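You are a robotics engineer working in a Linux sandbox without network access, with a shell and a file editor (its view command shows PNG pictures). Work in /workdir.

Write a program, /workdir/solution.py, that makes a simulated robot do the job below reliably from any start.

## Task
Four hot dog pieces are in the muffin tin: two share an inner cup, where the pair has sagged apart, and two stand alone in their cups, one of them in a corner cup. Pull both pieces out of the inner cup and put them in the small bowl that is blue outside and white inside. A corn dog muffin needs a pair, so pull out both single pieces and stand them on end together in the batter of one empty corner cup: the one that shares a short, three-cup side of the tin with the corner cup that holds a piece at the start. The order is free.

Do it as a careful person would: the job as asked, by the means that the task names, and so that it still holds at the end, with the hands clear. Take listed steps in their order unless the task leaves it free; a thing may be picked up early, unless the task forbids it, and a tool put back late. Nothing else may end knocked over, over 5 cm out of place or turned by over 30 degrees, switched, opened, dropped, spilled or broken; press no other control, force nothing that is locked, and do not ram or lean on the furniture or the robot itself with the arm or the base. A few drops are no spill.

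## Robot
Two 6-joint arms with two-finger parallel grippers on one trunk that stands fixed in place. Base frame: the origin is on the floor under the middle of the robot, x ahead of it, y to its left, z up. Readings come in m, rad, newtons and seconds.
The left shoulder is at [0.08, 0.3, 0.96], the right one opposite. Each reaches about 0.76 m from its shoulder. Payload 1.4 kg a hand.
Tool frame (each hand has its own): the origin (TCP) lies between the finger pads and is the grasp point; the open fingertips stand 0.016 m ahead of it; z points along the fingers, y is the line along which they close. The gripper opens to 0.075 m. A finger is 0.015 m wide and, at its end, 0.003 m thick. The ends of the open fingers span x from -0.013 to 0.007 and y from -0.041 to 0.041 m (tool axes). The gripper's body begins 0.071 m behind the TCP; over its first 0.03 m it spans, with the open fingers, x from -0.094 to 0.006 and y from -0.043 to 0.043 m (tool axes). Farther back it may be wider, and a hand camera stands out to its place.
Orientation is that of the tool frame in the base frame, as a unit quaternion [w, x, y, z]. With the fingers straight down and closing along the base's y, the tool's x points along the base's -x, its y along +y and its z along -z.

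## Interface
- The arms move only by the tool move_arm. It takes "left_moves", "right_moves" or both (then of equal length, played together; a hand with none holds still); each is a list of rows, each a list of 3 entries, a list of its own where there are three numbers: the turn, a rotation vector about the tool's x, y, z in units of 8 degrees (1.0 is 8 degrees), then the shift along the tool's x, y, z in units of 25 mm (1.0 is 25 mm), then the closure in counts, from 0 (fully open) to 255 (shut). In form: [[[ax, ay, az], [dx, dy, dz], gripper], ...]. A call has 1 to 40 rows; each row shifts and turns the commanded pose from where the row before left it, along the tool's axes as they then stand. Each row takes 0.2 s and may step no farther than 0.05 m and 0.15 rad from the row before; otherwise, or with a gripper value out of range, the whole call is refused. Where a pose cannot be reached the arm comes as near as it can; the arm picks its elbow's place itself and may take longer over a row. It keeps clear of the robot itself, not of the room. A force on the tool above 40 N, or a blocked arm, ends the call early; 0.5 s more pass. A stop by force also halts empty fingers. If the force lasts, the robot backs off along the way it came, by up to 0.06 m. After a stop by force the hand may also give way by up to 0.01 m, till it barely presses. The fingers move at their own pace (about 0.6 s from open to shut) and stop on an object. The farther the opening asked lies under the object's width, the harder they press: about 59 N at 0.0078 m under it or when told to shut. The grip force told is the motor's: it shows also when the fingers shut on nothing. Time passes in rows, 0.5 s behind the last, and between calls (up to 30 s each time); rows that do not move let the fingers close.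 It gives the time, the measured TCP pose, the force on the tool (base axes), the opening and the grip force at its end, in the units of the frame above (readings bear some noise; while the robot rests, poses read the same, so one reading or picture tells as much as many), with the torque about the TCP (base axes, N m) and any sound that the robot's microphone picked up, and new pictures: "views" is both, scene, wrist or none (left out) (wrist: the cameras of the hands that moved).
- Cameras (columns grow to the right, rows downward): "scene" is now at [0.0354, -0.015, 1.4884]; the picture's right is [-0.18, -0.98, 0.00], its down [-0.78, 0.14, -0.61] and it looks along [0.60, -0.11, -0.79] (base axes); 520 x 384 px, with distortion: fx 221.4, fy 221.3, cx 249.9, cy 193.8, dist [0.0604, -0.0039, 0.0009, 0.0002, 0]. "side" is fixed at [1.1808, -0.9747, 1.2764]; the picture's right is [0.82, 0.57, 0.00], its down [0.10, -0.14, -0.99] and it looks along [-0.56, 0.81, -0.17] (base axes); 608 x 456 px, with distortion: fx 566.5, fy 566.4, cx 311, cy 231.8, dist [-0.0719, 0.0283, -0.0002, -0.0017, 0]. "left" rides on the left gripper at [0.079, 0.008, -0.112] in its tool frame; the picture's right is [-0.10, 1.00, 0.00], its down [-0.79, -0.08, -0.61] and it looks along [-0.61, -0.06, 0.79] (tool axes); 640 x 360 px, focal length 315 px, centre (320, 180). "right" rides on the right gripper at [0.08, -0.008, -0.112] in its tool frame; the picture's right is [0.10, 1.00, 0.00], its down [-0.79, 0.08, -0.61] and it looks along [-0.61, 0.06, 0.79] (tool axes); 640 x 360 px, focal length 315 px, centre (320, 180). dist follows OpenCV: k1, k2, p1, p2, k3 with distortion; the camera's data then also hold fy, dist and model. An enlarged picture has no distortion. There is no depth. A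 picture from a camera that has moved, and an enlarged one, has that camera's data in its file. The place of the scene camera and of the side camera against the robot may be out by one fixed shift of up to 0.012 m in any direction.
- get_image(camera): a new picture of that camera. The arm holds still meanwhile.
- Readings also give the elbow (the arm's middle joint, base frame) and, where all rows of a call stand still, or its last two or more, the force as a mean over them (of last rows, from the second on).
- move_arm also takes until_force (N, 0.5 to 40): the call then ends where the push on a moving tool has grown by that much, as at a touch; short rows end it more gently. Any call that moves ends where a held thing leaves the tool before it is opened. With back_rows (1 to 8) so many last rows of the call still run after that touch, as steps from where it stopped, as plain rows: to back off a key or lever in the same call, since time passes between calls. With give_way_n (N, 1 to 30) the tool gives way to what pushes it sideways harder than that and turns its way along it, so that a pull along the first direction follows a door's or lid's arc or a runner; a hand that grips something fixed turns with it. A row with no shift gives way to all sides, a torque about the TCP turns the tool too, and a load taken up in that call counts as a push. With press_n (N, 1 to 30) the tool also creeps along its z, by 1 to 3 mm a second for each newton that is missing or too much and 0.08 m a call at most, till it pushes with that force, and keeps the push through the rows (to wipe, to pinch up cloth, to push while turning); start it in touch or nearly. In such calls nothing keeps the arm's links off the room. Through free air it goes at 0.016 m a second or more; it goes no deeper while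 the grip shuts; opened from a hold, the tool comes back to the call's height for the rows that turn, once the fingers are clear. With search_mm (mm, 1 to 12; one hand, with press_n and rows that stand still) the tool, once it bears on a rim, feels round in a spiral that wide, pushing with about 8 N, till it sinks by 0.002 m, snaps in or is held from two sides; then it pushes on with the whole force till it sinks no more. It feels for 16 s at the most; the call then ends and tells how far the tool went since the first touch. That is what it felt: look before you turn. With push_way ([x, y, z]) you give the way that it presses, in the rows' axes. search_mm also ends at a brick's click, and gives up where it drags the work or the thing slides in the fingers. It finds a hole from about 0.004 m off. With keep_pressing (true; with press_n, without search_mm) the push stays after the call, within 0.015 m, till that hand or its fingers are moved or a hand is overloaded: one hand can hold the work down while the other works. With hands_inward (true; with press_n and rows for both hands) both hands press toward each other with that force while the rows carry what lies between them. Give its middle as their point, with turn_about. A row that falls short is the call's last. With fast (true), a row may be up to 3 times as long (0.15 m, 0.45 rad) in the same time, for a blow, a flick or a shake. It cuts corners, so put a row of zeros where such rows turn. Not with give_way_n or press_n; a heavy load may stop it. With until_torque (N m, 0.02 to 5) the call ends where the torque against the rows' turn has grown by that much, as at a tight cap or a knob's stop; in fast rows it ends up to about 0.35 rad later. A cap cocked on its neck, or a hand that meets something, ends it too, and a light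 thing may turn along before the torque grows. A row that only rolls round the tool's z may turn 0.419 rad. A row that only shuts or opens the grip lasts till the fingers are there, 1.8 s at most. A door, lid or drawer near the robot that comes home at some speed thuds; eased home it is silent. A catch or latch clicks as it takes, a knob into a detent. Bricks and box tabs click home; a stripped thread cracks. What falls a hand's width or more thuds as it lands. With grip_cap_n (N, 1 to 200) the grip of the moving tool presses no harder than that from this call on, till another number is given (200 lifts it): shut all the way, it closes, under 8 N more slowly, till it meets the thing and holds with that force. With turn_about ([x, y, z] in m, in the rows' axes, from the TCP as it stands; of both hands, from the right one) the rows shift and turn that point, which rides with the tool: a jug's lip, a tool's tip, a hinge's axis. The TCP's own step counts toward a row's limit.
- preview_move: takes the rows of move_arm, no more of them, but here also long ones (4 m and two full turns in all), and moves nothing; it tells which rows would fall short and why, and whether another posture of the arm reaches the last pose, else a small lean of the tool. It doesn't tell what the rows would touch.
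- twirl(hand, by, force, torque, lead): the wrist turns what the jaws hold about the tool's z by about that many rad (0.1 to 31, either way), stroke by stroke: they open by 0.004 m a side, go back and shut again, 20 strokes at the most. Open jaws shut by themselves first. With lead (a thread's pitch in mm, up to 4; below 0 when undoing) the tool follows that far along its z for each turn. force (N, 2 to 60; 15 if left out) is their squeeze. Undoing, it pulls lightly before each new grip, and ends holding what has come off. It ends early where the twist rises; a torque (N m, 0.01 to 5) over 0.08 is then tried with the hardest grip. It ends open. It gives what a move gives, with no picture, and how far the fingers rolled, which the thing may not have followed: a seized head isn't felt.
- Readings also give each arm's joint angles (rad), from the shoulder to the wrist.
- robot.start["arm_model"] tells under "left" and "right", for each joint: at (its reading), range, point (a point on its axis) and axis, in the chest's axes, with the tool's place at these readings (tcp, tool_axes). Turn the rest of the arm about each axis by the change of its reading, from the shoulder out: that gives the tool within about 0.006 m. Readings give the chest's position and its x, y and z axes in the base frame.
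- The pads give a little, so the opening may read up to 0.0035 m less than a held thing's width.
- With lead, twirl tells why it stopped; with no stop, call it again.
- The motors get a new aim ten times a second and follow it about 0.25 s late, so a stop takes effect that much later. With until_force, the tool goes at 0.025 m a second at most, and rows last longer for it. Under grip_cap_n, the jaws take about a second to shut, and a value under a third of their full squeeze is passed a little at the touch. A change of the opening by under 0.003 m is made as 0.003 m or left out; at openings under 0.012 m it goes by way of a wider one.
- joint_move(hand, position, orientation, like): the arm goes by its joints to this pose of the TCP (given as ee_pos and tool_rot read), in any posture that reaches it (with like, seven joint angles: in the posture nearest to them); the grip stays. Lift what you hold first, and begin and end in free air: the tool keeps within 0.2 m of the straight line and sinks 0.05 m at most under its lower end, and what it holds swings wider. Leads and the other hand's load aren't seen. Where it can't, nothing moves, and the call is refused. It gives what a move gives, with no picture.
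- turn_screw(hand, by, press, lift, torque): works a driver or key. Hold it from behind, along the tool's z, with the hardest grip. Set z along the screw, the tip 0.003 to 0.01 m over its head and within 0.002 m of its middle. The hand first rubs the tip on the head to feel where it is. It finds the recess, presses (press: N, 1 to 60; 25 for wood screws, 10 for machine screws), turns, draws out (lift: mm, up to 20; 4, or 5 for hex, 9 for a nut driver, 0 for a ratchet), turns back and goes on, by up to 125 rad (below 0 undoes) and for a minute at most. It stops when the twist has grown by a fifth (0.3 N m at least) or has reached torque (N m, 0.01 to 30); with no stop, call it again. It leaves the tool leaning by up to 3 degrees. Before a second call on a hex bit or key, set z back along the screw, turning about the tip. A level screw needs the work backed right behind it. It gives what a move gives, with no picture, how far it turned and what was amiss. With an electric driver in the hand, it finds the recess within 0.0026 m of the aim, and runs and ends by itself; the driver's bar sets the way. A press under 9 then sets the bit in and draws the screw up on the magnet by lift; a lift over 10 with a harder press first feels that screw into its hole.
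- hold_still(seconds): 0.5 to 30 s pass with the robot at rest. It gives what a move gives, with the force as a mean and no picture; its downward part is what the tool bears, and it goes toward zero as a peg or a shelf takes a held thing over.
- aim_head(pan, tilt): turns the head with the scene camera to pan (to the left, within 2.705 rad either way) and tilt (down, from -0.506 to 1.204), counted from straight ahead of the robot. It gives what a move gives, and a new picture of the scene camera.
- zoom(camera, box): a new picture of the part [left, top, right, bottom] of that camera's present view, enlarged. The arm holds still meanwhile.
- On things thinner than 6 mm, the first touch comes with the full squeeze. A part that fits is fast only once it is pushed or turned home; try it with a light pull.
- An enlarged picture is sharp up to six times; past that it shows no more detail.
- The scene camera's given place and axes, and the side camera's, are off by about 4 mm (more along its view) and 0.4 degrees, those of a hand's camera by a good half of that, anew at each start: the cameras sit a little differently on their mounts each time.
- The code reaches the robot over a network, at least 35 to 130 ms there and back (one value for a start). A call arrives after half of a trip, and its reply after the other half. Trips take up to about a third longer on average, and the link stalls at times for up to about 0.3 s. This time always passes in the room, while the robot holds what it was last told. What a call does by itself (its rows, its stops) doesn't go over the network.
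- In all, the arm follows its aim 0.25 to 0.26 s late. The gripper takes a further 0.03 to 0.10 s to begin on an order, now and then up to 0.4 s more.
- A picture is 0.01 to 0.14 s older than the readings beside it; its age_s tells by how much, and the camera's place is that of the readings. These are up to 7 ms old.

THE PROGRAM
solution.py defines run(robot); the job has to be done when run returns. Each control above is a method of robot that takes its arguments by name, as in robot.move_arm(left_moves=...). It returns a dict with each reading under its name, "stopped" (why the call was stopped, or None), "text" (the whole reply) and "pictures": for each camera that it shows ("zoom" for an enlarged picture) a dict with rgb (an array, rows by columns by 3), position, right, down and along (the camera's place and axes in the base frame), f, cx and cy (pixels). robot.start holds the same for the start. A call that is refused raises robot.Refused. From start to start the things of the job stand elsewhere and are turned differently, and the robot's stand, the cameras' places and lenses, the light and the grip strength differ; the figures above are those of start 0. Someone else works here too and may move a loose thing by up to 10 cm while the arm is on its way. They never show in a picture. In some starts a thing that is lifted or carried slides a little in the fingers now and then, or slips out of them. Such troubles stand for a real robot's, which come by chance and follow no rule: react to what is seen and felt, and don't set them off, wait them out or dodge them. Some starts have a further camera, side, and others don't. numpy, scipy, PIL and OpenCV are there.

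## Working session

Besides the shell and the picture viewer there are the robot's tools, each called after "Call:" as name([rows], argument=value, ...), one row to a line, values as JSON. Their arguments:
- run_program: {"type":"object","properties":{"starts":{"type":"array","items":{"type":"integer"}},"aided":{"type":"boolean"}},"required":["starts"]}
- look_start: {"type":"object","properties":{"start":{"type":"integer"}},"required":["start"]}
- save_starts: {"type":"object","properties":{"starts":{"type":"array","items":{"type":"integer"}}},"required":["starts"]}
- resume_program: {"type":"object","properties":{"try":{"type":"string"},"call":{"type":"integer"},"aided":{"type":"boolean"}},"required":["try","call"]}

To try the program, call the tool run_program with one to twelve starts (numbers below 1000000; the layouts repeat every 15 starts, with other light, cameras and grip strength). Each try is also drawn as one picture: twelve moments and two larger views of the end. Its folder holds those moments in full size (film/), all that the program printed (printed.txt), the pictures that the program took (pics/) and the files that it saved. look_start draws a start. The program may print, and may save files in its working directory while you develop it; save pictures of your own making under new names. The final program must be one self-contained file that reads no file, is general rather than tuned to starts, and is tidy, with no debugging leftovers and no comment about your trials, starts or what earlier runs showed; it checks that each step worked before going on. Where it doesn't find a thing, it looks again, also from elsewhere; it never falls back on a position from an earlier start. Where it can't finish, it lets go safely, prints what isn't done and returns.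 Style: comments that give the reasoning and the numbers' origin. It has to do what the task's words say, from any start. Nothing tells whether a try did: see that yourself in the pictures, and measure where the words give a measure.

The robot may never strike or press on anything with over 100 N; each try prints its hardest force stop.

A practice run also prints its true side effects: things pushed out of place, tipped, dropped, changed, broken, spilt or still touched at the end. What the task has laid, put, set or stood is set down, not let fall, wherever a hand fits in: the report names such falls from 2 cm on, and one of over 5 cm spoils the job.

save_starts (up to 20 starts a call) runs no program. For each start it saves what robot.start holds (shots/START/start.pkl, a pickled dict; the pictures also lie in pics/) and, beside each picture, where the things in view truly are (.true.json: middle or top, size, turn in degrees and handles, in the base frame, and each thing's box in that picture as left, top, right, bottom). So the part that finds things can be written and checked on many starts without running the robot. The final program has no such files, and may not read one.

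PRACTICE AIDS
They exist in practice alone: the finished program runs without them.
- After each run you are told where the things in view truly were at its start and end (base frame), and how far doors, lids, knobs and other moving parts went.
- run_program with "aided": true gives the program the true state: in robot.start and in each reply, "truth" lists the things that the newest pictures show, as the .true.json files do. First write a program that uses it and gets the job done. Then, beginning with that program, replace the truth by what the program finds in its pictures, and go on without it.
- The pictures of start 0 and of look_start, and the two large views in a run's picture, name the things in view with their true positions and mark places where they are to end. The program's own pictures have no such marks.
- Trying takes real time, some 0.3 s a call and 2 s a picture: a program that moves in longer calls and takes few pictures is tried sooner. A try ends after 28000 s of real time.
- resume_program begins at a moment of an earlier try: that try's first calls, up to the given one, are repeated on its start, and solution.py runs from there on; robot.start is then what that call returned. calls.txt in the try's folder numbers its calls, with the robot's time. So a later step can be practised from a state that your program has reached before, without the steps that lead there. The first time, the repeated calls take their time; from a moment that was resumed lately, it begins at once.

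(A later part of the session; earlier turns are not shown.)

```bash
cd /workdir && cat src/see.py
```

```text
# ---------------------------------------------------------------------------------------------------------------------
# Pictures, the tin and the bowl
# ---------------------------------------------------------------------------------------------------------------------

def blur(image, sigma):
    return cv2.GaussianBlur(image, (0, 0), sigma)


def sample(image, pixels):
    """The image's values at any array of pixel places; zero outside. OpenCV wants them in rows of limited length."""
    shape, count = pixels.shape[:-1], pixels.size // 2
    flat = np.zeros(((count // 1024 + 1) * 1024, 2), np.float32)
    flat[:count] = np.clip(pixels.reshape(-1, 2), -1e4, 1e4)
    values = cv2.remap(image, flat.reshape(-1, 1024, 2), None, cv2.INTER_LINEAR)
    return values.reshape((-1,) + image.shape[2:])[:count].reshape(shape + image.shape[2:])


def edge_across(edges, pixels, normal):
    """How clear an edge (0 to 1) runs across the given normals."""
    e, x, y = sample(edges, pixels), normal[..., 0], normal[..., 1]
    return e[..., 0] * x * x + 2 * e[..., 1] * x * y + e[..., 2] * y * y


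class View:
    """A picture with its camera's place p and axes R, and the colour and edge maps that the fits work on."""

    def __init__(self, picture):
        self.rgb = np.asarray(picture["rgb"]).astype(np.float32)
        self.p = np.array(picture["position"], float)
        self.R = Rotation.from_matrix(np.c_[picture["right"], picture["down"], picture["along"]]).as_matrix()
        self.f = float(picture["f"])
        self.centre = np.array([picture["cx"], picture["cy"]]) - 0.5
        self.dist = picture.get("dist")
        self.free = np.ones(self.rgb.shape[:2], np.float32)     # 0 where the gripper is in the way

        # Differences of logarithms ignore brightness. Batter has red over green too, but also green over blue, hence
        # the second term; the median of the picture's brighter half takes out the camera's colour cast.
        r, g, b = np.moveaxis(np.log(blur(self.rgb, 0.7) + 10), -1, 0)
        red = (r - g) - 0.35 * np.maximum(g - b, 0)
        self.red = np.clip((red - np.median(red[g > np.median(g)]) - 0.12) / 0.16, 0, 1)
        self.yellow = np.clip(g - b - 0.5 * np.maximum(r - g - 0.3, 0), 0, 0.7)
        self.blue = np.clip(b - r + 0.25, 0, 0.8)

        # Edge strength saturates at 4 % of contrast a pixel, so that glints count no more than faint rims.
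        log = np.log(blur(self.rgb, 0.8) + 25)
        gx, gy = (cv2.Sobel(log, cv2.CV_32F, *order, scale=1 / 8) for order in ((1, 0), (0, 1)))
        edges = np.stack([(gx * gx).mean(2), (gx * gy).mean(2), (gy * gy).mean(2)], -1)
        self.edges = edges / (edges[..., :1] + edges[..., 2:] + 0.04 ** 2)

    def displace(self, R, t):
        self.p, self.R = R @ self.p + t, R @ self.R

    def project(self, points):
        d = (points - self.p) @ self.R
        xy = d[..., :2] / np.maximum(d[..., 2:], 1e-3)
        if self.dist is not None:
            r2 = np.minimum((xy ** 2).sum(-1, keepdims=True), 4)
            xy = xy * (1 + self.dist[0] * r2 + self.dist[1] * r2 ** 2)
        return xy * self.f + self.centre

    def rays(self, pixels):
        """Lines of sight, for a picture without distortion."""
        xy = (pixels - self.centre) / self.f
        return unit(np.concatenate([xy, np.ones_like(xy[..., :1])], -1) @ self.R.T)

    def outward(self, points, out):
        """For points on a level rim: its outward normal in the picture, and the pixels to a millimetre that way."""
        here = self.project(points)
        along = self.project(points + 0.001 * np.cross(UP, out)) - here
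        normal = unit(np.stack([along[..., 1], -along[..., 0]], -1))
        per_mm = ((self.project(points + 0.001 * out) - here) * normal).sum(-1, keepdims=True)
        return normal * np.sign(per_mm), np.abs(per_mm)


class Tin:
    def __init__(self, centre, yaw):
        self.centre, self.yaw = np.array([centre[0], centre[1], TIN_TOP]), yaw
        self.axes = turn(yaw * UP)
        self.cups = self.centre + CUPS @ self.axes.T
        # Shifts by a row of cups, after which most rims still fit.
        self.repeats = [self.axes @ [0.084 * i, 0.087 * j, 0] for i in (-1, 0, 1) for j in (-1, 0, 1) if i or j]

    def rim(self, density):
        """Points on the cups' rims and their outward directions."""
        count = 3 * density // 10
        out = np.tile(level(np.arange(count) * 2 * np.pi / count), (len(CUPS), 1))
        return np.repeat(self.cups, count, 0) + CUP_RIM * out, out

    def probes(self, view):
        """Rim points, their directions, points that should have the colour, points that should not, the colour."""
        rim, out = self.rim(40)
        return rim, out, rim - 0.0195 * out - 0.005 * UP, rim + 0.0075 * out, view.yellow

    def outside(self, points):
        """How far the points lie beyond the tin's edge, seen from above; negative over the tin."""
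        return (np.abs((points - self.centre) @ self.axes)[..., :2] - TIN_HALF).max(-1)

    def cup_at(self, point):
        distances = size((self.cups - point)[:, :2])
        return int(distances.argmin()) if distances.min() < CUP_RIM else None

    def surface(self, points):
        """How low a fingertip may go: a little into the batter, but not near a cup's wall, where it would hook."""
        offset = (points - self.centre) @ self.axes
        x, y = (np.abs(offset[..., k, None] - np.unique(CUPS[:, k])).min(-1) for k in (0, 1))
        return TIN_TOP - np.clip(1.5 * (CUP_RIM - 0.007 - np.hypot(x, y)), 0, 0.008)

    def in_metal(self, points):
        """How far balls of 4 mm round the points reach into the sheet or a cup's wall, which slopes by 1 in 4."""
        depth, radius = TIN_TOP - points[:, 2], size((points[:, None] - self.cups)[..., :2]).min(1)
        return np.maximum(np.minimum(depth, radius - CUP_RIM + depth / 4) + 0.004, 0) * (self.outside(points) < 0)


class Bowl:
    def __init__(self, centre):
        self.centre, self.repeats = np.array([centre[0], centre[1], BOWL_TOP]), []

    def rim(self, density):
        out = level(np.arange(density) * 2 * np.pi / density)
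        return self.centre + BOWL_RIM * out, out

    def probes(self, view):
        """As for the tin: on the camera's side it is blue just under the rim and white just behind it."""
        rim, out = self.rim(60)
        wall = level(heading(view.p - self.centre) + np.linspace(-1.1, 1.1, 60))
        near = self.centre + BOWL_RIM * wall
        return rim, out, near - 0.008 * UP, near - 0.008 * wall, view.blue

    def radius(self, points):
        return size((points - self.centre)[..., :2])

    def floor(self, points):
        """Height of the inside: flat for 3 cm round the middle, then a quarter ellipse up to the rim."""
        r = np.clip(self.radius(points), 0.03, BOWL_RIM) / BOWL_RIM
        return BOWL_TOP - (BOWL_TOP - BOWL_FLOOR) * np.sqrt((1 - r ** 2) / (1 - (0.03 / BOWL_RIM) ** 2))

    def contents(self, view):
        """1 at the pixels where something in the bowl would show, if it stood up to 1 cm over the rim."""
        rim, mask = self.rim(40)[0], np.zeros_like(view.red)
        ahead = rim[(rim - view.p) @ view.R[:, 2] > 0.03]
        if len(ahead):
            cv2.fillConvexPoly(mask, cv2.convexHull(view.project(np.r_[ahead, ahead + 0.01 * UP]).astype(np.int32)), 1)
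        return mask

    def red_area(self, view):
        """Square metres of red that show in it."""
        return (view.red * self.contents(view) > 0.7).sum() * (size(self.centre - view.p) / view.f) ** 2


class Counter:
    """The worktop with the tin and the bowl on it, as something to stand on, keep clear of and hide behind."""

    def __init__(self, tin=None, bowl=None):
        self.tin, self.bowl = tin, bowl

    def height(self, points):
        z = np.where(self.tin.outside(points) < 0.003, self.tin.surface(points), WORKTOP)
        return np.where(self.bowl.radius(points) < BOWL_RIM, self.bowl.floor(points), z)

    def clearance(self, points):
        """Distance to the worktop, the tin or the bowl's wall, which is given 5 mm of spare room."""
        r, z = self.bowl.radius(points), points[..., 2]
        tin = np.maximum(self.tin.outside(points), z - self.tin.surface(points))
        angle = np.linspace(0.45, np.pi / 2, 16)
        profile = np.c_[BOWL_RIM * np.sin(angle), BOWL_TOP - (BOWL_TOP - WORKTOP) * np.cos(angle)]
        wall = size(np.stack([r, np.where(r > BOWL_RIM, np.maximum(z, BOWL_TOP), z)], -1)[..., None, :] - profile)
        return np.min([z - WORKTOP, tin, wall.min(-1) - 0.005], 0)

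    def hidden(self, view, points):
        """Whether the tin, its batter or the bowl's wall may lie between a point and the camera."""
        steps = points[:, None] + unit(view.p - points)[:, None] * np.arange(0, 0.12, 0.004)[:, None]
        in_bowl = self.bowl.radius(steps) < BOWL_RIM
        through_wall = (in_bowl != in_bowl[:, :1]) & (steps[..., 2] < BOWL_TOP)
        in_tin = (self.tin.outside(steps) < 0) & (steps[..., 2] < BATTER - 0.001)
        return (through_wall | in_tin).any(1)


def worktop_grid(height):
    """Places within the arms' reach, 4 mm apart."""
    x, y = np.mgrid[0.25:0.92:0.004, -0.8:0.8:0.004]
    return np.stack([x, y, np.full_like(x, height)], -1)


def spot_tins(view):
    """The likeliest rough place of the tin: evenly yellow in all twelve cups, and on none of the metal between."""
    places = worktop_grid(TIN_TOP)
    yellow = blur(sample(view.yellow, view.project(places)), 2.0)
    metal = np.array([[x, y, 0] for x in (-0.084, 0, 0.084) for y in (-0.125, -0.0435, 0.0435, 0.125)])
    padded, (rows, columns) = np.pad(yellow, 50), yellow.shape

    def yellow_at(offsets, yaw):
        cells = np.round(offsets @ turn(yaw * UP).T / 0.004).astype(int) + 50
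        return np.stack([padded[i:i + rows, j:j + columns] for i, j, _ in cells])

    found = []
    for yaw in np.radians(np.arange(-90, 90, 3)):
        cups, between = yellow_at(CUPS, yaw), yellow_at(metal, yaw)
        score = cups.mean(0) - cups.std(0) - between.mean(0) - between.std(0)
        found.append((score.max(), Tin(places.reshape(-1, 3)[score.argmax()], yaw)))
    return [max(found, key=lambda entry: entry[0])[1]]


def spot_bowls(view):
    """Up to four rough places, the best first, where a rim of the bowl's size is blue outside and not inside."""
    places = worktop_grid(BOWL_TOP)
    wall = level(heading(view.p - places)[..., None] + np.linspace(-0.9, 0.9, 9))
    near = places[..., None, :] + BOWL_RIM * wall
    outside = sample(view.blue, view.project(near - 0.009 * UP))
    inside = sample(view.blue, view.project(near - 0.02 * wall))
    score = (outside - inside).mean(-1) - 0.5 * outside.std(-1)
    peaks = np.flatnonzero((score == ndimage.maximum_filter(score, 31)) & (score > 0.02))
    return [Bowl(places.reshape(-1, 3)[k]) for k in peaks[np.argsort(-score.flat[peaks])[:4]]]


def misplacement(x, pivot):
    """Rotation and translation for a shift x[:3] and a turn x[3:] about the pivot."""
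    R = turn(x[3:])
    return R, pivot + x[:3] - R @ pivot


def search_rims(view, thing, pivot, spread, seed):
    """Rough misplacement of a thing in a picture: draws many, keeps the best 50, and draws again round those.

    The maps are blurred at first, and colour then counts most, so that the search is drawn in from afar.
    """
    rng = np.random.default_rng(seed)
    rim, out, coloured, plain, colour = thing.probes(view)
    normal, _ = view.outward(rim, out)
    points = np.concatenate([rim, rim + 0.0075 * out, coloured, plain]) - pivot
    mean, cov = np.zeros(6), np.diag(spread ** 2)
    for step, sigma in enumerate((4, 4, 3, 3, 2, 2, 1.5, 1.2, 1, 1)):
        x = rng.multivariate_normal(mean, cov, 500 if step else 2500)
        turns = Rotation.from_rotvec(x[:, 3:]).as_matrix().transpose(0, 2, 1)
        pixels = view.project(points @ turns + x[:, None, :3] + pivot).reshape(len(x), 4, -1, 2)
        edge = edge_across(blur(view.edges, sigma), pixels[:, :2], normal)
        tint = sample(blur(colour, sigma), pixels[:, 2:])
        free = sample(view.free, pixels)
        score = free[:, :2].min(1) * (edge[:, 0] - edge[:, 1])
        score += 0.4 * sigma * free[:, 2:].min(1) * (tint[:, 0] - tint[:, 1])
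        best = x[np.argsort(0.1 * ((x / spread) ** 2).sum(1) - score.sum(1))[:50]]
        mean, cov = best.mean(0), 1.3 * np.cov(best.T) + np.diag((0.02 * spread) ** 2)
    return mean


def off_by_a_row(view, thing, R, t):
    """Whether the thing's colour shows better a repeat away, by half a cup's worth (12 probes a cup)."""
    _, _, coloured, plain, colour = thing.probes(view)
    pixels = view.project((np.array([coloured, plain]) + np.array([0 * t] + thing.repeats)[:, None, None]) @ R.T + t)
    tint, free = sample(colour, pixels), sample(view.free, pixels).min(1)
    gains = (free * (tint[:, 0] - tint[:, 1])).sum(1)
    usual = gains[0] / (free[0].sum() + 1)
    scores = gains - 0.4 * usual * free.sum(1)      # so a cup in sight that is bare counts against a place
    return scores.max() > scores[0] + 6 * abs(usual)


def fit_rims(view, thing, pivot, spread, seed=0):
    """The motion (R, t) that carries the thing to where the picture shows it, and the share of its rims that fit.

    spread holds the expected sizes of the shift and of the turn about the pivot.
    """
    x = search_rims(view, thing, pivot, spread, seed)
    rim, out = thing.rim(130)

    def seen_at(x):
        R, t = misplacement(x, pivot)
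        return rim @ R.T + t

    for window in (7, 5, 4, 3, 2.5, 2.5):
        # Each rim point looks this many pixels either way for an edge with plain metal or worktop 5 mm outside it;
        # that tells the rim from the edges of the batter within.
        pixels = view.project(seen_at(x))
        normal, per_mm = view.outward(seen_at(x), out)
        offsets = np.linspace(-window, window, 21)
        lip, gap = np.maximum(0.6 * per_mm, 0.5), np.maximum(4.5 * per_mm, 2.5)

        def edge(shifts):
            lines = [pixels[:, None] + (offsets + shift)[..., None] * normal[:, None] for shift in shifts]
            return np.mean([edge_across(view.edges, line, normal[:, None]) for line in lines], 0)

        strength = (edge([-lip, 0, lip]) - edge([gap, 1.4 * gap])) * np.exp(-0.5 * (offsets / window) ** 2)
        peak = strength.max(1)
        near = np.abs(offsets - offsets[strength.argmax(1), None]) < 0.8 * window
        weight = near * np.maximum(strength - 0.7 * peak[:, None], 0)
        found = pixels + (weight @ offsets / (weight.sum(1) + 1e-9))[:, None] * normal
        visible = sample(view.free, np.stack([pixels, pixels + (1.4 * gap + window) * normal])).min(0) > 0.99
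        used = visible & (peak > 0.1)

        def miss(x):
            """In units of 0.7 pixels or 0.7 mm, whichever is more."""
            return ((view.project(seen_at(x)) - found) * normal).sum(1) / (0.7 * np.hypot(1, per_mm[:, 0]))

        def residuals(x):
            r = miss(x)[used] * 2.5 / window    # grows only logarithmically below, so that false edges pull little
            return np.r_[np.sign(r) * np.sqrt(np.log1p(r ** 2) * peak[used]) * window / 5, x / spread]

        x = least_squares(residuals, x, x_scale=spread, max_nfev=15).x
    motion, share = misplacement(x, pivot), (used & (np.abs(miss(x)) < 1.2)).sum() / max(visible.sum(), 40)
    return motion, 0 if off_by_a_row(view, thing, *motion) else share


# ---------------------------------------------------------------------------------------------------------------------
# The pieces
# ---------------------------------------------------------------------------------------------------------------------

FRINGE = np.array([0.0005, 0.0007, 0])      # blur makes the red patch this much wider than the piece
UPRIGHT = 0.4       # batter holds a piece up to about this lean; beyond it, it sinks against the cup's rim (45 degrees)
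SLANTED = 0.95      # up to this lean, closing fingers can right a piece about its foot
LYING = 1.35        # beyond this lean, either end may be taken for the top

# How far a fit may stray from its guess: shift of the top (3), turn about the piece's own axes (3), length.
LOOSE = np.array([0.01, 0.01, 0.01, 0.3, 0.3, 0.4, 0.003])
CLOSE = np.array([0.003, 0.003, 0.002, 0.05, 0.05, 0.1, 0.001])
IN_HAND = np.array([0.0025, 0.0015, 0.0025, 0.03, 0.05, 0.05, 0.002])


class Piece:
    """A flat stick with rounded ends: its top, the direction up from its foot, and the normal of its broad face."""

    def __init__(self, top, up, face, length=PIECE_LENGTH):
        self.top, self.up, self.length = np.array(top), unit(up), length
        self.face = unit(face - (face @ self.up) * self.up)
        self.axes = np.c_[np.cross(self.face, self.up), self.face, self.up]
        self.foot = self.at(length)
        self.middle = self.at(length / 2)
        self.lean = np.arccos(min(abs(self.up[2]), 1))

    def at(self, depth):
        """The point on its axis so far from the top."""
        return self.top - np.multiply.outer(depth, self.up)

    def displaced(self, R, t):
        return Piece(R @ self.top + t, R @ self.up, R @ self.face, self.length)

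    def reversed(self):
        return Piece(self.foot, -self.up, self.face, self.length)

    def spun(self, angle):
        return Piece(self.top, self.up, turn(angle * self.up) @ self.face, self.length)

    def varied(self, x):
        axes = self.axes @ turn(x[3:6])
        return Piece(self.top + x[:3], axes[:, 2], axes[:, 1], self.length + x[6])

    def half_width(self, direction):
        return size(direction @ self.axes[:, :2] * PIECE_HALF[:2])

    def distance(self, points):
        """To its surface, taken as 5 mm round a flat core."""
        depth = np.clip((self.top - points) @ self.up, 0.005, self.length - 0.005)
        offset = (points - self.at(depth)) @ self.axes
        offset[..., 0] = np.maximum(np.abs(offset[..., 0]) - 0.005, 0)
        return size(offset) - 0.005

    def outline(self, view, pixels):
        """Each pixel's distance from the axis (1 on the outline of an ellipsoid swept along it), and from where."""
        ends = self.at(np.array([PIECE_HALF[2], self.length - PIECE_HALF[2]]))
        top, foot, *spokes = view.project(np.r_[ends, ends[0] + (self.axes * (PIECE_HALF + FRINGE)).T])
        spokes = np.array(spokes) - top
        scale = np.linalg.cholesky(np.linalg.inv(spokes.T @ spokes + 0.01 * np.eye(2)))
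        u, line = (pixels - top) @ scale, (foot - top) @ scale
        share = np.clip(u @ line / (line @ line + 1e-9), 0, 1)
        return size(u - share[:, None] * line), ends[0] + share[:, None] * (ends[1] - ends[0])

    def cover(self, view, pixels, softness):
        """1 inside the outline and 0 outside, with a soft edge that a fit can feel its way along."""
        return 0.5 + 0.5 * np.tanh((1 - self.outline(view, pixels)[0]) / softness)


def patch_round(piece, view, counter, margin):
    """Pixels, 1.2 mm apart, on and round a piece, without those where it may be hidden."""
    per_m = view.f / size(piece.middle - view.p)
    ends, pad = view.project(np.array([piece.top, piece.foot])), (PIECE_HALF[0] + margin) * per_m
    low, high = np.clip([ends.min(0) - pad, ends.max(0) + pad], 0, view.red.shape[::-1])
    step = 0.0012 * per_m
    pixels = np.mgrid[low[0]:high[0] + 1:step, low[1]:high[1] + 1:step].reshape(2, -1).T
    reach, points = piece.outline(view, pixels)
    keep = (reach < 1 + margin / 0.005) & (sample(view.free, pixels) > 0.99)
    keep[keep] = (sample(view.red, pixels[keep]) > 0.7) | ~counter.hidden(view, points[keep] - 0.003 * UP)
    return pixels[keep]


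def fit_piece(guess, views, counter, spread, others=()):
    """The piece whose outlines best cover the red that the others leave, its match and its merit.

    The match is overlap over union. The merit, pixels explained less pixels wrong, ranks rival fits of one patch.
    """

    def in_metal(piece):
        """The outline of a piece that has sunk low leaves open which way its hidden end lies; this settles it."""
        return counter.tin.in_metal(piece.at(np.linspace(0.006, piece.length - 0.006, 6)))

    x = np.zeros(7)
    for margin, softness in ((0.014, 0.6), (0.008, 0.35), (0.006, 0.25)):
        patches = []
        for view in views:
            pixels = patch_round(guess.varied(x), view, counter, margin)
            ahead = [other for other in others if (other.middle - view.p) @ view.R[:, 2] > 0.06]
            taken = np.max([np.zeros(len(pixels))] + [other.cover(view, pixels, softness) for other in ahead], 0)
            patches.append((view, pixels, sample(view.red, pixels), taken))

        def residuals(x):
            piece = guess.varied(x)     # neighbouring pixels err alike, so each counts for only 0.4
            return np.concatenate([0.4 * (np.maximum(piece.cover(view, pixels, softness), taken) - red)
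                                   for view, pixels, red, taken in patches] + [in_metal(piece) / 0.001, x / spread])

        x = least_squares(residuals, x, x_scale=spread, max_nfev=12).x
    piece, shared, either = guess.varied(x), 0, 0
    for view, pixels, red, taken in patches:
        inside, own = piece.outline(view, pixels)[0] < 1, taken < 0.3
        shared += (red * inside)[own].sum()
        either += np.maximum(red, inside)[own].sum()
    # A speck is no match: 120 pixels are 1 cm of a piece.
    return piece, shared / max(either, 120 * len(views)), 2 * shared - either


def red_points(views, counter, centre, radius):
    """Points of a 2.5 mm lattice over the counter that are red in two views and in all that can see them."""
    x, y, z = np.mgrid[-radius:radius:0.0025, -radius:radius:0.0025, WORKTOP + 0.002:WORKTOP + 0.085:0.0025]
    points = np.stack([x + centre[0], y + centre[1], z], -1).reshape(-1, 3)
    points = points[sum(sample(view.red * view.free, view.project(points)) > 0.5 for view in views) >= 2]
    points = points[points[:, 2] > counter.height(points)]
    for view in views:
        pixels = view.project(points)
        in_sight = (sample(view.free, pixels) > 0.99) & ~counter.hidden(view, points + 0.003 * UP)
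        points = points[~in_sight | (sample(view.red, pixels) > 0.5)]
    return points


def guesses_for(cluster, counter):
    """A piece along the cluster's long way and, over a cup, also ones that stand in it or lean on its rim."""
    middle = cluster.mean(0)

    def along(up, face):
        return Piece(middle + up * ((cluster - middle) @ up).max(), up, face)

    long_way = np.linalg.svd(cluster - middle, full_matrices=False)[2][0]
    long_way *= np.sign(long_way[2])
    guesses = [along(long_way, UP + 0.1 * CLOSING)]
    cup = counter.tin.cup_at(middle - 0.01 * long_way)
    if cup is not None:
        up = unit(middle - counter.tin.cups[cup] + 0.06 * UP)
        guesses += [along(up, face) for face in level(np.radians([30, 90, 150]))]
        guesses.append(along(unit(unit((middle - counter.tin.cups[cup]) * [1, 1, 0]) + 0.5 * UP), UP))
    return guesses


def rests_outside_bowl(piece, counter):
    """Lines of sight to different red things can cross in mid-air; a real piece rests on something."""
    axis = piece.at(np.linspace(0, piece.length, 12))
    return counter.bowl.radius(piece.middle) > BOWL_RIM - 0.005 and (axis[:, 2] - counter.height(axis)).min() < 0.012


def find_pieces(views, counter, centre, radius, expected=()):
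    """All pieces round centre, outside the bowl: the expected ones that still match, then whatever red is left."""

    def best_fit(guesses, others):
        fits = [fit_piece(guess, views, counter, LOOSE, others) for guess in guesses]
        return max(fits, key=lambda fit: fit[2])[:2]

    def refit(pieces, least):
        """Fits each in turn beside the others, and drops the worst till all match at least so well."""
        pieces = list(pieces)
        while pieces:
            matches = [0] * len(pieces)
            for k in 2 * list(range(len(pieces))):
                pieces[k], matches[k] = best_fit([pieces[k]], pieces[:k] + pieces[k + 1:])
            if min(matches) > least:
                break
            del pieces[np.argmin(matches)]
        return pieces

    for view in views:      # lines of sight to what is in the bowl would cross again behind it
        view.free *= 1 - counter.bowl.contents(view)
    # A true fit matches by 0.8 to 0.9. The bar is higher for expected pieces, lest a stale place hide a fallen one;
    # and one that has toppled is sought anew, since a fit from its old pose may have it fall the wrong way.
    pieces = [piece for piece in refit(expected, 0.72)
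              if piece.lean < UPRIGHT or any(size(piece.top - old.top) < 0.008 for old in expected)]
    points, confirmed = red_points(views, counter, centre, radius), len(pieces)
    for piece in pieces:
        points = points[piece.distance(points) > 0.005]
    for _ in range(12):
        if len(points) < 25:
            break
        sparse = points[::len(points) // 400 + 1]
        densest = sparse[(size(sparse[:, None] - sparse) < 0.012).sum(1).argmax()]
        near = size(points - densest) < 0.025
        piece, match = best_fit(guesses_for(points[near], counter), pieces)
        explained = piece.distance(points) < 0.005
        if match > 0.5 and explained.sum() > 20 and rests_outside_bowl(piece, counter):
            pieces.append(piece if piece.up[2] > 0 else piece.reversed())
            points = points[~explained]
        else:
            points = points[~near]
    # Outlines are much alike for mirrored facings, so each new piece is tried with three, now that all are known.
    for k in range(confirmed, len(pieces)):
        pieces[k] = best_fit(map(pieces[k].spun, np.radians([0, 60, -60])), pieces[:k] + pieces[k + 1:])[0]
    return pieces if len(pieces) == confirmed else refit(pieces, 0.5)


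# ---------------------------------------------------------------------------------------------------------------------
# The gripper in its own camera's picture
# ---------------------------------------------------------------------------------------------------------------------

# Corners of a finger in the tool frame, y from its pad: a wedge that widens from the tip to the gripper's body.
FINGER = np.array([[0.007, 0, 0.016], [0.001, 0, 0.016], [0.007, 0.003, 0.016], [0.001, 0.003, 0.016], [-0.015, 0, 0],
                   [0.007, 0, -0.062], [0.007, 0.024, -0.062], [-0.07, 0, -0.062], [-0.07, 0.024, -0.062]])


def mask_gripper(view, p, R, width):
    for side in (1, -1):
        corners = (FINGER + width / 2 * CLOSING) * [1, side, 1]
        outline = cv2.convexHull(view.project(p + corners @ R.T).astype(np.int32))
        cv2.fillConvexPoly(view.free, outline, 0)
        cv2.polylines(view.free, [outline], True, 0, 9)
    view.free[int(view.project(p + R @ [0.007, 0, -0.055])[1]):] = 0


def find_fingertip(brightness, guess):
    """The point of the dark finger that rises into a 40 pixel window round the guess, if it stands out clearly."""
    corner = np.round(guess).astype(int) - 20
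    grey = brightness[corner[1]:corner[1] + 44, corner[0]:corner[0] + 41]
    finger, behind = np.percentile(grey[-12:], 20), np.percentile(grey[:12], 30)
    labels, _ = ndimage.label(grey < 0.55 * finger + 0.45 * behind)
    if behind < 1.8 * finger + 10 or not labels[-1].any():
        return None
    rows, columns = np.nonzero(labels == np.bincount(labels[-1][labels[-1] > 0]).argmax())
    pointed = rows.min() > 2 and np.ptp(columns[rows < rows.min() + 8]) < 20
    return corner + [columns[rows < rows.min() + 3].mean(), rows.min() - 0.5] if pointed else None


def mount_error(view, brightness, p, R):
    """How far (tool axes; up to some 4 mm) the camera sits off its given place, from the open fingers' tips."""
    tips = p + np.array([TIP + side * (OPEN / 2 + 0.0019) * CLOSING for side in (1, -1)]) @ R.T
    found = [find_fingertip(brightness, guess) for guess in view.project(tips)]
    if any(pixel is None for pixel in found):
        return None
    return least_squares(lambda x: np.r_[(view.project(tips - R @ x) - found).ravel(), x / 0.004],
                         np.zeros(3), x_scale=0.001).x
```

```bash
cd /workdir && cat src/ctl.py
```

```text
# ---------------------------------------------------------------------------------------------------------------------
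# Arms and grippers
# ---------------------------------------------------------------------------------------------------------------------

HOVER = WORKTOP + 0.14      # travel height of the TCP: a held piece's foot clears the bowl and other pieces by 2 cm

# Friction leaves each joint this far short of its aim, on the side it came from.
PLAY = np.array([0.003, 0.014, 0.008, 0.007, 0.004, 0.004])

# The grip is set by the opening, since a cap on the force is passed at the touch, which crushes food. The force grows
# by 7.6 N a millimetre, so the first opening of each list holds a piece (9 by 19 mm) with 4 to 8 N; the further ones
# are for a piece that is thinner, dented or at a slant.
THIN_OPENINGS = [0.0081, 0.0078, 0.0074, 0.0069, 0.0064]
WIDE_OPENINGS = [0.0181, 0.0170, 0.0158, 0.0144]
RUN_UP = 0.0047             # the gripper does not make changes under 3 mm truly, so each opening is met from afar
HELD, GENTLE = 3, 18        # newtons: enough for a piece of a few grams; most that it is left to bear


def tool_axes(yaw, tilt):
    """Fingers that close along a level line and are tilted from straight down toward the heading yaw."""
    ahead, side = level(np.asarray(yaw)), level(np.asarray(yaw) + np.pi / 2)
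    fingers = np.sin(tilt)[..., None] * ahead - np.cos(tilt)[..., None] * UP
    return np.stack([np.cross(side, fingers), side, fingers], -1)


class Arm:
    """Kinematics from the robot's arm model, for many poses at once."""
    JOINTS = [0, 1, 3, 4, 5, 6]     # the third of the seven readings belongs to no moving joint
    ELBOW = 2

    def __init__(self, start, side):
        model = start["arm_model"][side]
        chest = np.array(start["chest position"])
        self.rest = np.array(model["at"])[self.JOINTS]
        self.points = np.array(model["point"])[self.JOINTS] + chest
        self.axes = unit(np.array(model["axis"])[self.JOINTS])
        self.cross = [np.cross(np.eye(3), axis) for axis in self.axes]
        self.tcp = np.array(model["tcp"]) + chest
        self.tool = Rotation.from_matrix(np.array(model["tool_axes"]).T).as_matrix()
        limits = np.array(model["range"])[self.JOINTS]
        self.low, self.high = limits[:, 0] + 0.05, limits[:, 1] - 0.05
        self.low[self.ELBOW] = 0.5      # it is straight at 0.24, and near that the robot may bend it the wrong way

    def chain(self, q):
        """The tool's places and axes, and the joints' points and axes, for rows of joint angles."""
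        R, t, points, axes = np.tile(np.eye(3), (len(q), 1, 1)), 0, [], []
        for point, axis, K, angle in zip(self.points, self.axes, self.cross, (q - self.rest).T[..., None, None]):
            points.append(R @ point + t)
            axes.append(R @ axis)
            R = R @ (np.eye(3) + np.sin(angle) * K + (1 - np.cos(angle)) * K @ K)
            t = points[-1] - R @ point
        return R @ self.tcp + t, R @ self.tool, np.stack(points, 1), np.stack(axes, 1)

    def pose(self, q):
        p, R = self.chain(q[None])[:2]
        return p[0], R[0]

    def solve(self, p, R, q):
        """Joint angles for each pose by damped least squares from q, and what is missed; 1 rad counts as 4 cm."""
        q = np.tile(np.clip(q, self.low, self.high), (len(p), 1))
        for _ in range(30):
            here, axes_now, points, axes = self.chain(q)
            error = np.c_[p - here, 0.04 * turn_vector(R @ axes_now.transpose(0, 2, 1))]
            J = np.concatenate([np.cross(axes, here[:, None] - points), 0.04 * axes], 2)
            for _ in range(2):      # the second pass does without the joints that press against a limit
                step = np.linalg.solve(J @ J.transpose(0, 2, 1) + 2e-5 * np.eye(6), J @ error[..., None])[..., 0]
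                J[((q <= self.low) & (step < 0)) | ((q >= self.high) & (step > 0))] = 0
            largest = np.abs(step).max(1, keepdims=True)
            if largest.max() < 2e-4:
                break
            q = np.clip(q + step * 0.3 / np.maximum(largest, 0.3), self.low, self.high)
        return q, size(error)


class Hand:
    """One arm with its gripper and camera. p and R are the tool's pose as corrected by the latest picture."""

    def __init__(self, robot, side):
        self.robot, self.side, self.arm = robot, side, Arm(robot.start, side)
        self.sign = 1 if side == "left" else -1
        self.shoulder = self.arm.points[0]
        self.shift, self.twist = np.zeros(3), np.eye(3)     # from the pose as read to the true one
        self.mount, self.brightest = np.zeros(3), 0         # the camera's offset, and the picture it is found in
        self.closure = 0
        self.read(robot.start)
        self.aim = self.sent_aim = self.arm.pose(self.q)    # the commanded pose, which rows are steps from
        self.way = np.zeros(6)                              # which way each joint last went
        self.trim = np.zeros(6)                             # what it lagged beyond its PLAY in this descent

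    def read(self, reply):
        self.q = np.array(reply[self.side + "_joint angles"])[Arm.JOINTS]
        w, x, y, z = reply[self.side + "_tool_rot"]
        self.read_p = np.array(reply[self.side + "_ee_pos"])
        self.read_R = Rotation.from_quat([x, y, z, w]).as_matrix()
        self.width = reply[self.side + "_width"]
        self.squeeze = reply[self.side + "_grasp_force"]

    @property
    def p(self):
        return self.read_p + self.shift

    @property
    def R(self):
        return self.read_R @ self.twist

    def joints_for(self, p, R):
        return self.arm.solve(p - self.shift, R @ self.twist.T, self.q)

    def send(self, rows, **options):
        try:
            reply = self.robot.move_arm(**{self.side + "_moves": rows}, **options)
        except self.robot.Refused as refusal:
            self.aim = self.sent_aim
            raise Setback(f"the {self.side} arm refused a move: {refusal}") from None
        self.read(reply)
        self.sent_aim = self.aim
        if reply["stopped"] or any("out of reach" in key for key in reply):
            self.aim = self.sent_aim = self.read_p, self.read_R     # the robot then commands where it is
            raise Setback(reply["stopped"] or f"a pose is out of the {self.side} arm's reach")
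        return reply

    def rows_to(self, p, R):
        """Rows from the commanded pose to this one, within the limits of 0.05 m and 0.15 rad a row."""
        p0, R0 = self.aim
        spin = turn_vector(R0.T @ R)
        count = int(max(size(p - p0) / 0.045, size(spin) / 0.14)) + 1
        self.aim = p, R
        shifts = [(p - p0) @ R0 @ turn(spin * row / count) / count for row in range(count)]
        return [[(np.degrees(spin) / count / 8).tolist(), (shift / 0.025).tolist(), self.closure] for shift in shifts]

    def path(self, poses, step):
        """Joint angles along straight lines through the poses, at most step apart."""
        path, p0, R0 = [], self.p, self.R
        for p, R in poses:
            spin = turn_vector(R0.T @ R)
            count = int(max(size(p - p0) / step, size(spin) / min(0.12, 6 * step))) + 1
            path += [(p0 + share * (p - p0), R0 @ turn(share * spin)) for share in np.arange(1, count + 1) / count]
            p0, R0 = p, R
        return self.joints_for(*map(np.array, zip(*path)))[0]

    def follow(self, path, ways=0):
        """Commands each joint ahead of the path by its play, the way that it goes unless ways names one."""
        rows, anchor = [], self.q
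        for q in path:
            moving = np.abs(q - anchor) > 0.002
            self.way = np.where(ways, ways, np.where(moving, np.sign(q - anchor), self.way))
            anchor = np.where(moving, q, anchor)
            lead = q + self.way * PLAY + self.trim
            rows += self.rows_to(*self.arm.pose(np.clip(lead, self.arm.low - 0.025, self.arm.high + 0.025)))
            if len(rows) > 30:      # a call takes 40
                self.send(rows)
                rows = []
        if rows:
            self.send(rows)

    def move(self, *poses, step=0.03):
        """Good to about 5 mm. A row lasts 0.2 s, so step sets the speed."""
        self.trim = np.zeros(6)
        self.follow(self.path(poses, step))

    def creep(self, p, R, heights=(0.001, 0, 0)):
        """Goes down through these heights over p, making up for most of what each joint lags at each."""
        above, there = self.joints_for(np.array([p + 0.012 * UP, p]), np.array([R, R]))[0]
        downward = np.sign(there - above) * (np.abs(there - above) > 0.005)
        for height in heights:
            if self.p[2] - p[2] > max(height, 0.0012):
                path = self.path([(p + height * UP, R)], 0.005)
                self.follow(path, downward)
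                self.trim = self.trim + 0.6 * np.clip(path[-1] - self.q, -0.015, 0.015)

    def lower(self, p, R):
        """Good to about 2 mm, since no joint turns back on the last 3 cm. After an overshoot it starts over."""
        for _ in range(3):
            self.move((p + 0.03 * UP, R), step=0.015)
            self.creep(p, R, (0.018, 0.009, 0.003, 0.001, 0, 0))
            if self.p[2] - p[2] > 0.003:    # a sticking joint that breaks free can lift the hand again
                self.creep(p, R)
            if self.p[2] - p[2] > -0.0025:
                break

    def rise(self):
        """Straight up to the travel height, slowly for the 3 cm that a piece sticks in the batter."""
        p, R = self.p, self.R
        if p[2] < HOVER - 0.035:
            self.move((p + 0.03 * UP, R), step=0.006)
        if p[2] < HOVER - 0.01:
            self.move((np.r_[p[:2], HOVER], R), step=0.015)

    def jaws(self, *widths):
        """A piece that shifts between closing fingers can stop the call; the readings tell what came of it."""
        closures = [int(round(255 * (1 - np.clip(width / OPEN, 0, 1)))) for width in widths]
        self.closure = closures[-1]
        with suppress(Setback):
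            self.send([[[0, 0, 0], [0, 0, 0], closure] for closure in closures])

    def narrow(self, width):
        """Closes by 5 mm a row, so that a piece is nudged over, not flicked."""
        self.jaws(*np.arange(self.width - 0.005, width + 0.003, -0.005), width)

    def steady_squeeze(self):
        """The grip force once the fingers rest, for they may overshoot and open again; a crushing one at once."""
        for _ in range(6):
            width, squeeze = self.width, self.squeeze
            if squeeze > 40:
                break
            self.read(self.robot.hold_still(seconds=0.5))
            if abs(self.width - width) < 0.0005 and abs(self.squeeze - squeeze) < 2.5:
                break
        return self.squeeze

    def pinch(self, across):
        """Closes on a piece's faces, or across its width, by narrower and narrower openings till it is held."""
        if not across:
            self.narrow(THIN_OPENINGS[0] + RUN_UP)
            across = self.squeeze > GENTLE and self.steady_squeeze() > GENTLE
        for opening in (WIDE_OPENINGS if across else []) + THIN_OPENINGS:
            for _ in range(3):
                if abs(self.width - opening - RUN_UP) > 0.002:
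                    self.narrow(opening + RUN_UP)
                if self.squeeze < GENTLE:
                    self.jaws(opening)
                if self.steady_squeeze() < GENTLE:
                    break
                opening += 0.0003
            else:
                raise Setback("the fingers get no gentle hold")
            if self.squeeze > HELD:
                return
        raise Setback("the fingers met nothing")

    def view(self):
        """A picture from this hand's camera, placed by the corrected pose; a still row brings fresh readings too."""
        reply = self.send([[[0, 0, 0], [0, 0, 0], self.closure]], views="wrist")
        view = View(reply["pictures"][self.side])
        if self.width > OPEN - 0.001:
            # The dark fingers stay put while the background changes, so they show best in the brightest of all.
            self.brightest = np.maximum(self.brightest, view.rgb.mean(2))
            error = mount_error(view, self.brightest, self.read_p, self.read_R)
            if error is not None:
                self.mount = error
        view.p += self.read_R @ self.mount
        R = self.R @ self.read_R.T
        view.displace(R, self.p - R @ self.read_p)
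        mask_gripper(view, self.p, self.R, self.width)
        return view

    def register(self, view, thing, spread, least):
        """Corrects the hand's pose and the view by where the thing shows; False if it is not where expected."""
        for seed in range(3):
            (R, t), quality = fit_rims(view, thing, self.p, spread, seed)
            p = R.T @ (self.p - t)
            if quality > least and size(p - self.p) < 3.5 * spread[0]:
                view.displace(R.T, -R.T @ t)
                self.shift, self.twist = p - self.read_p, self.read_R.T @ R.T @ self.R
                return True
        return False
```

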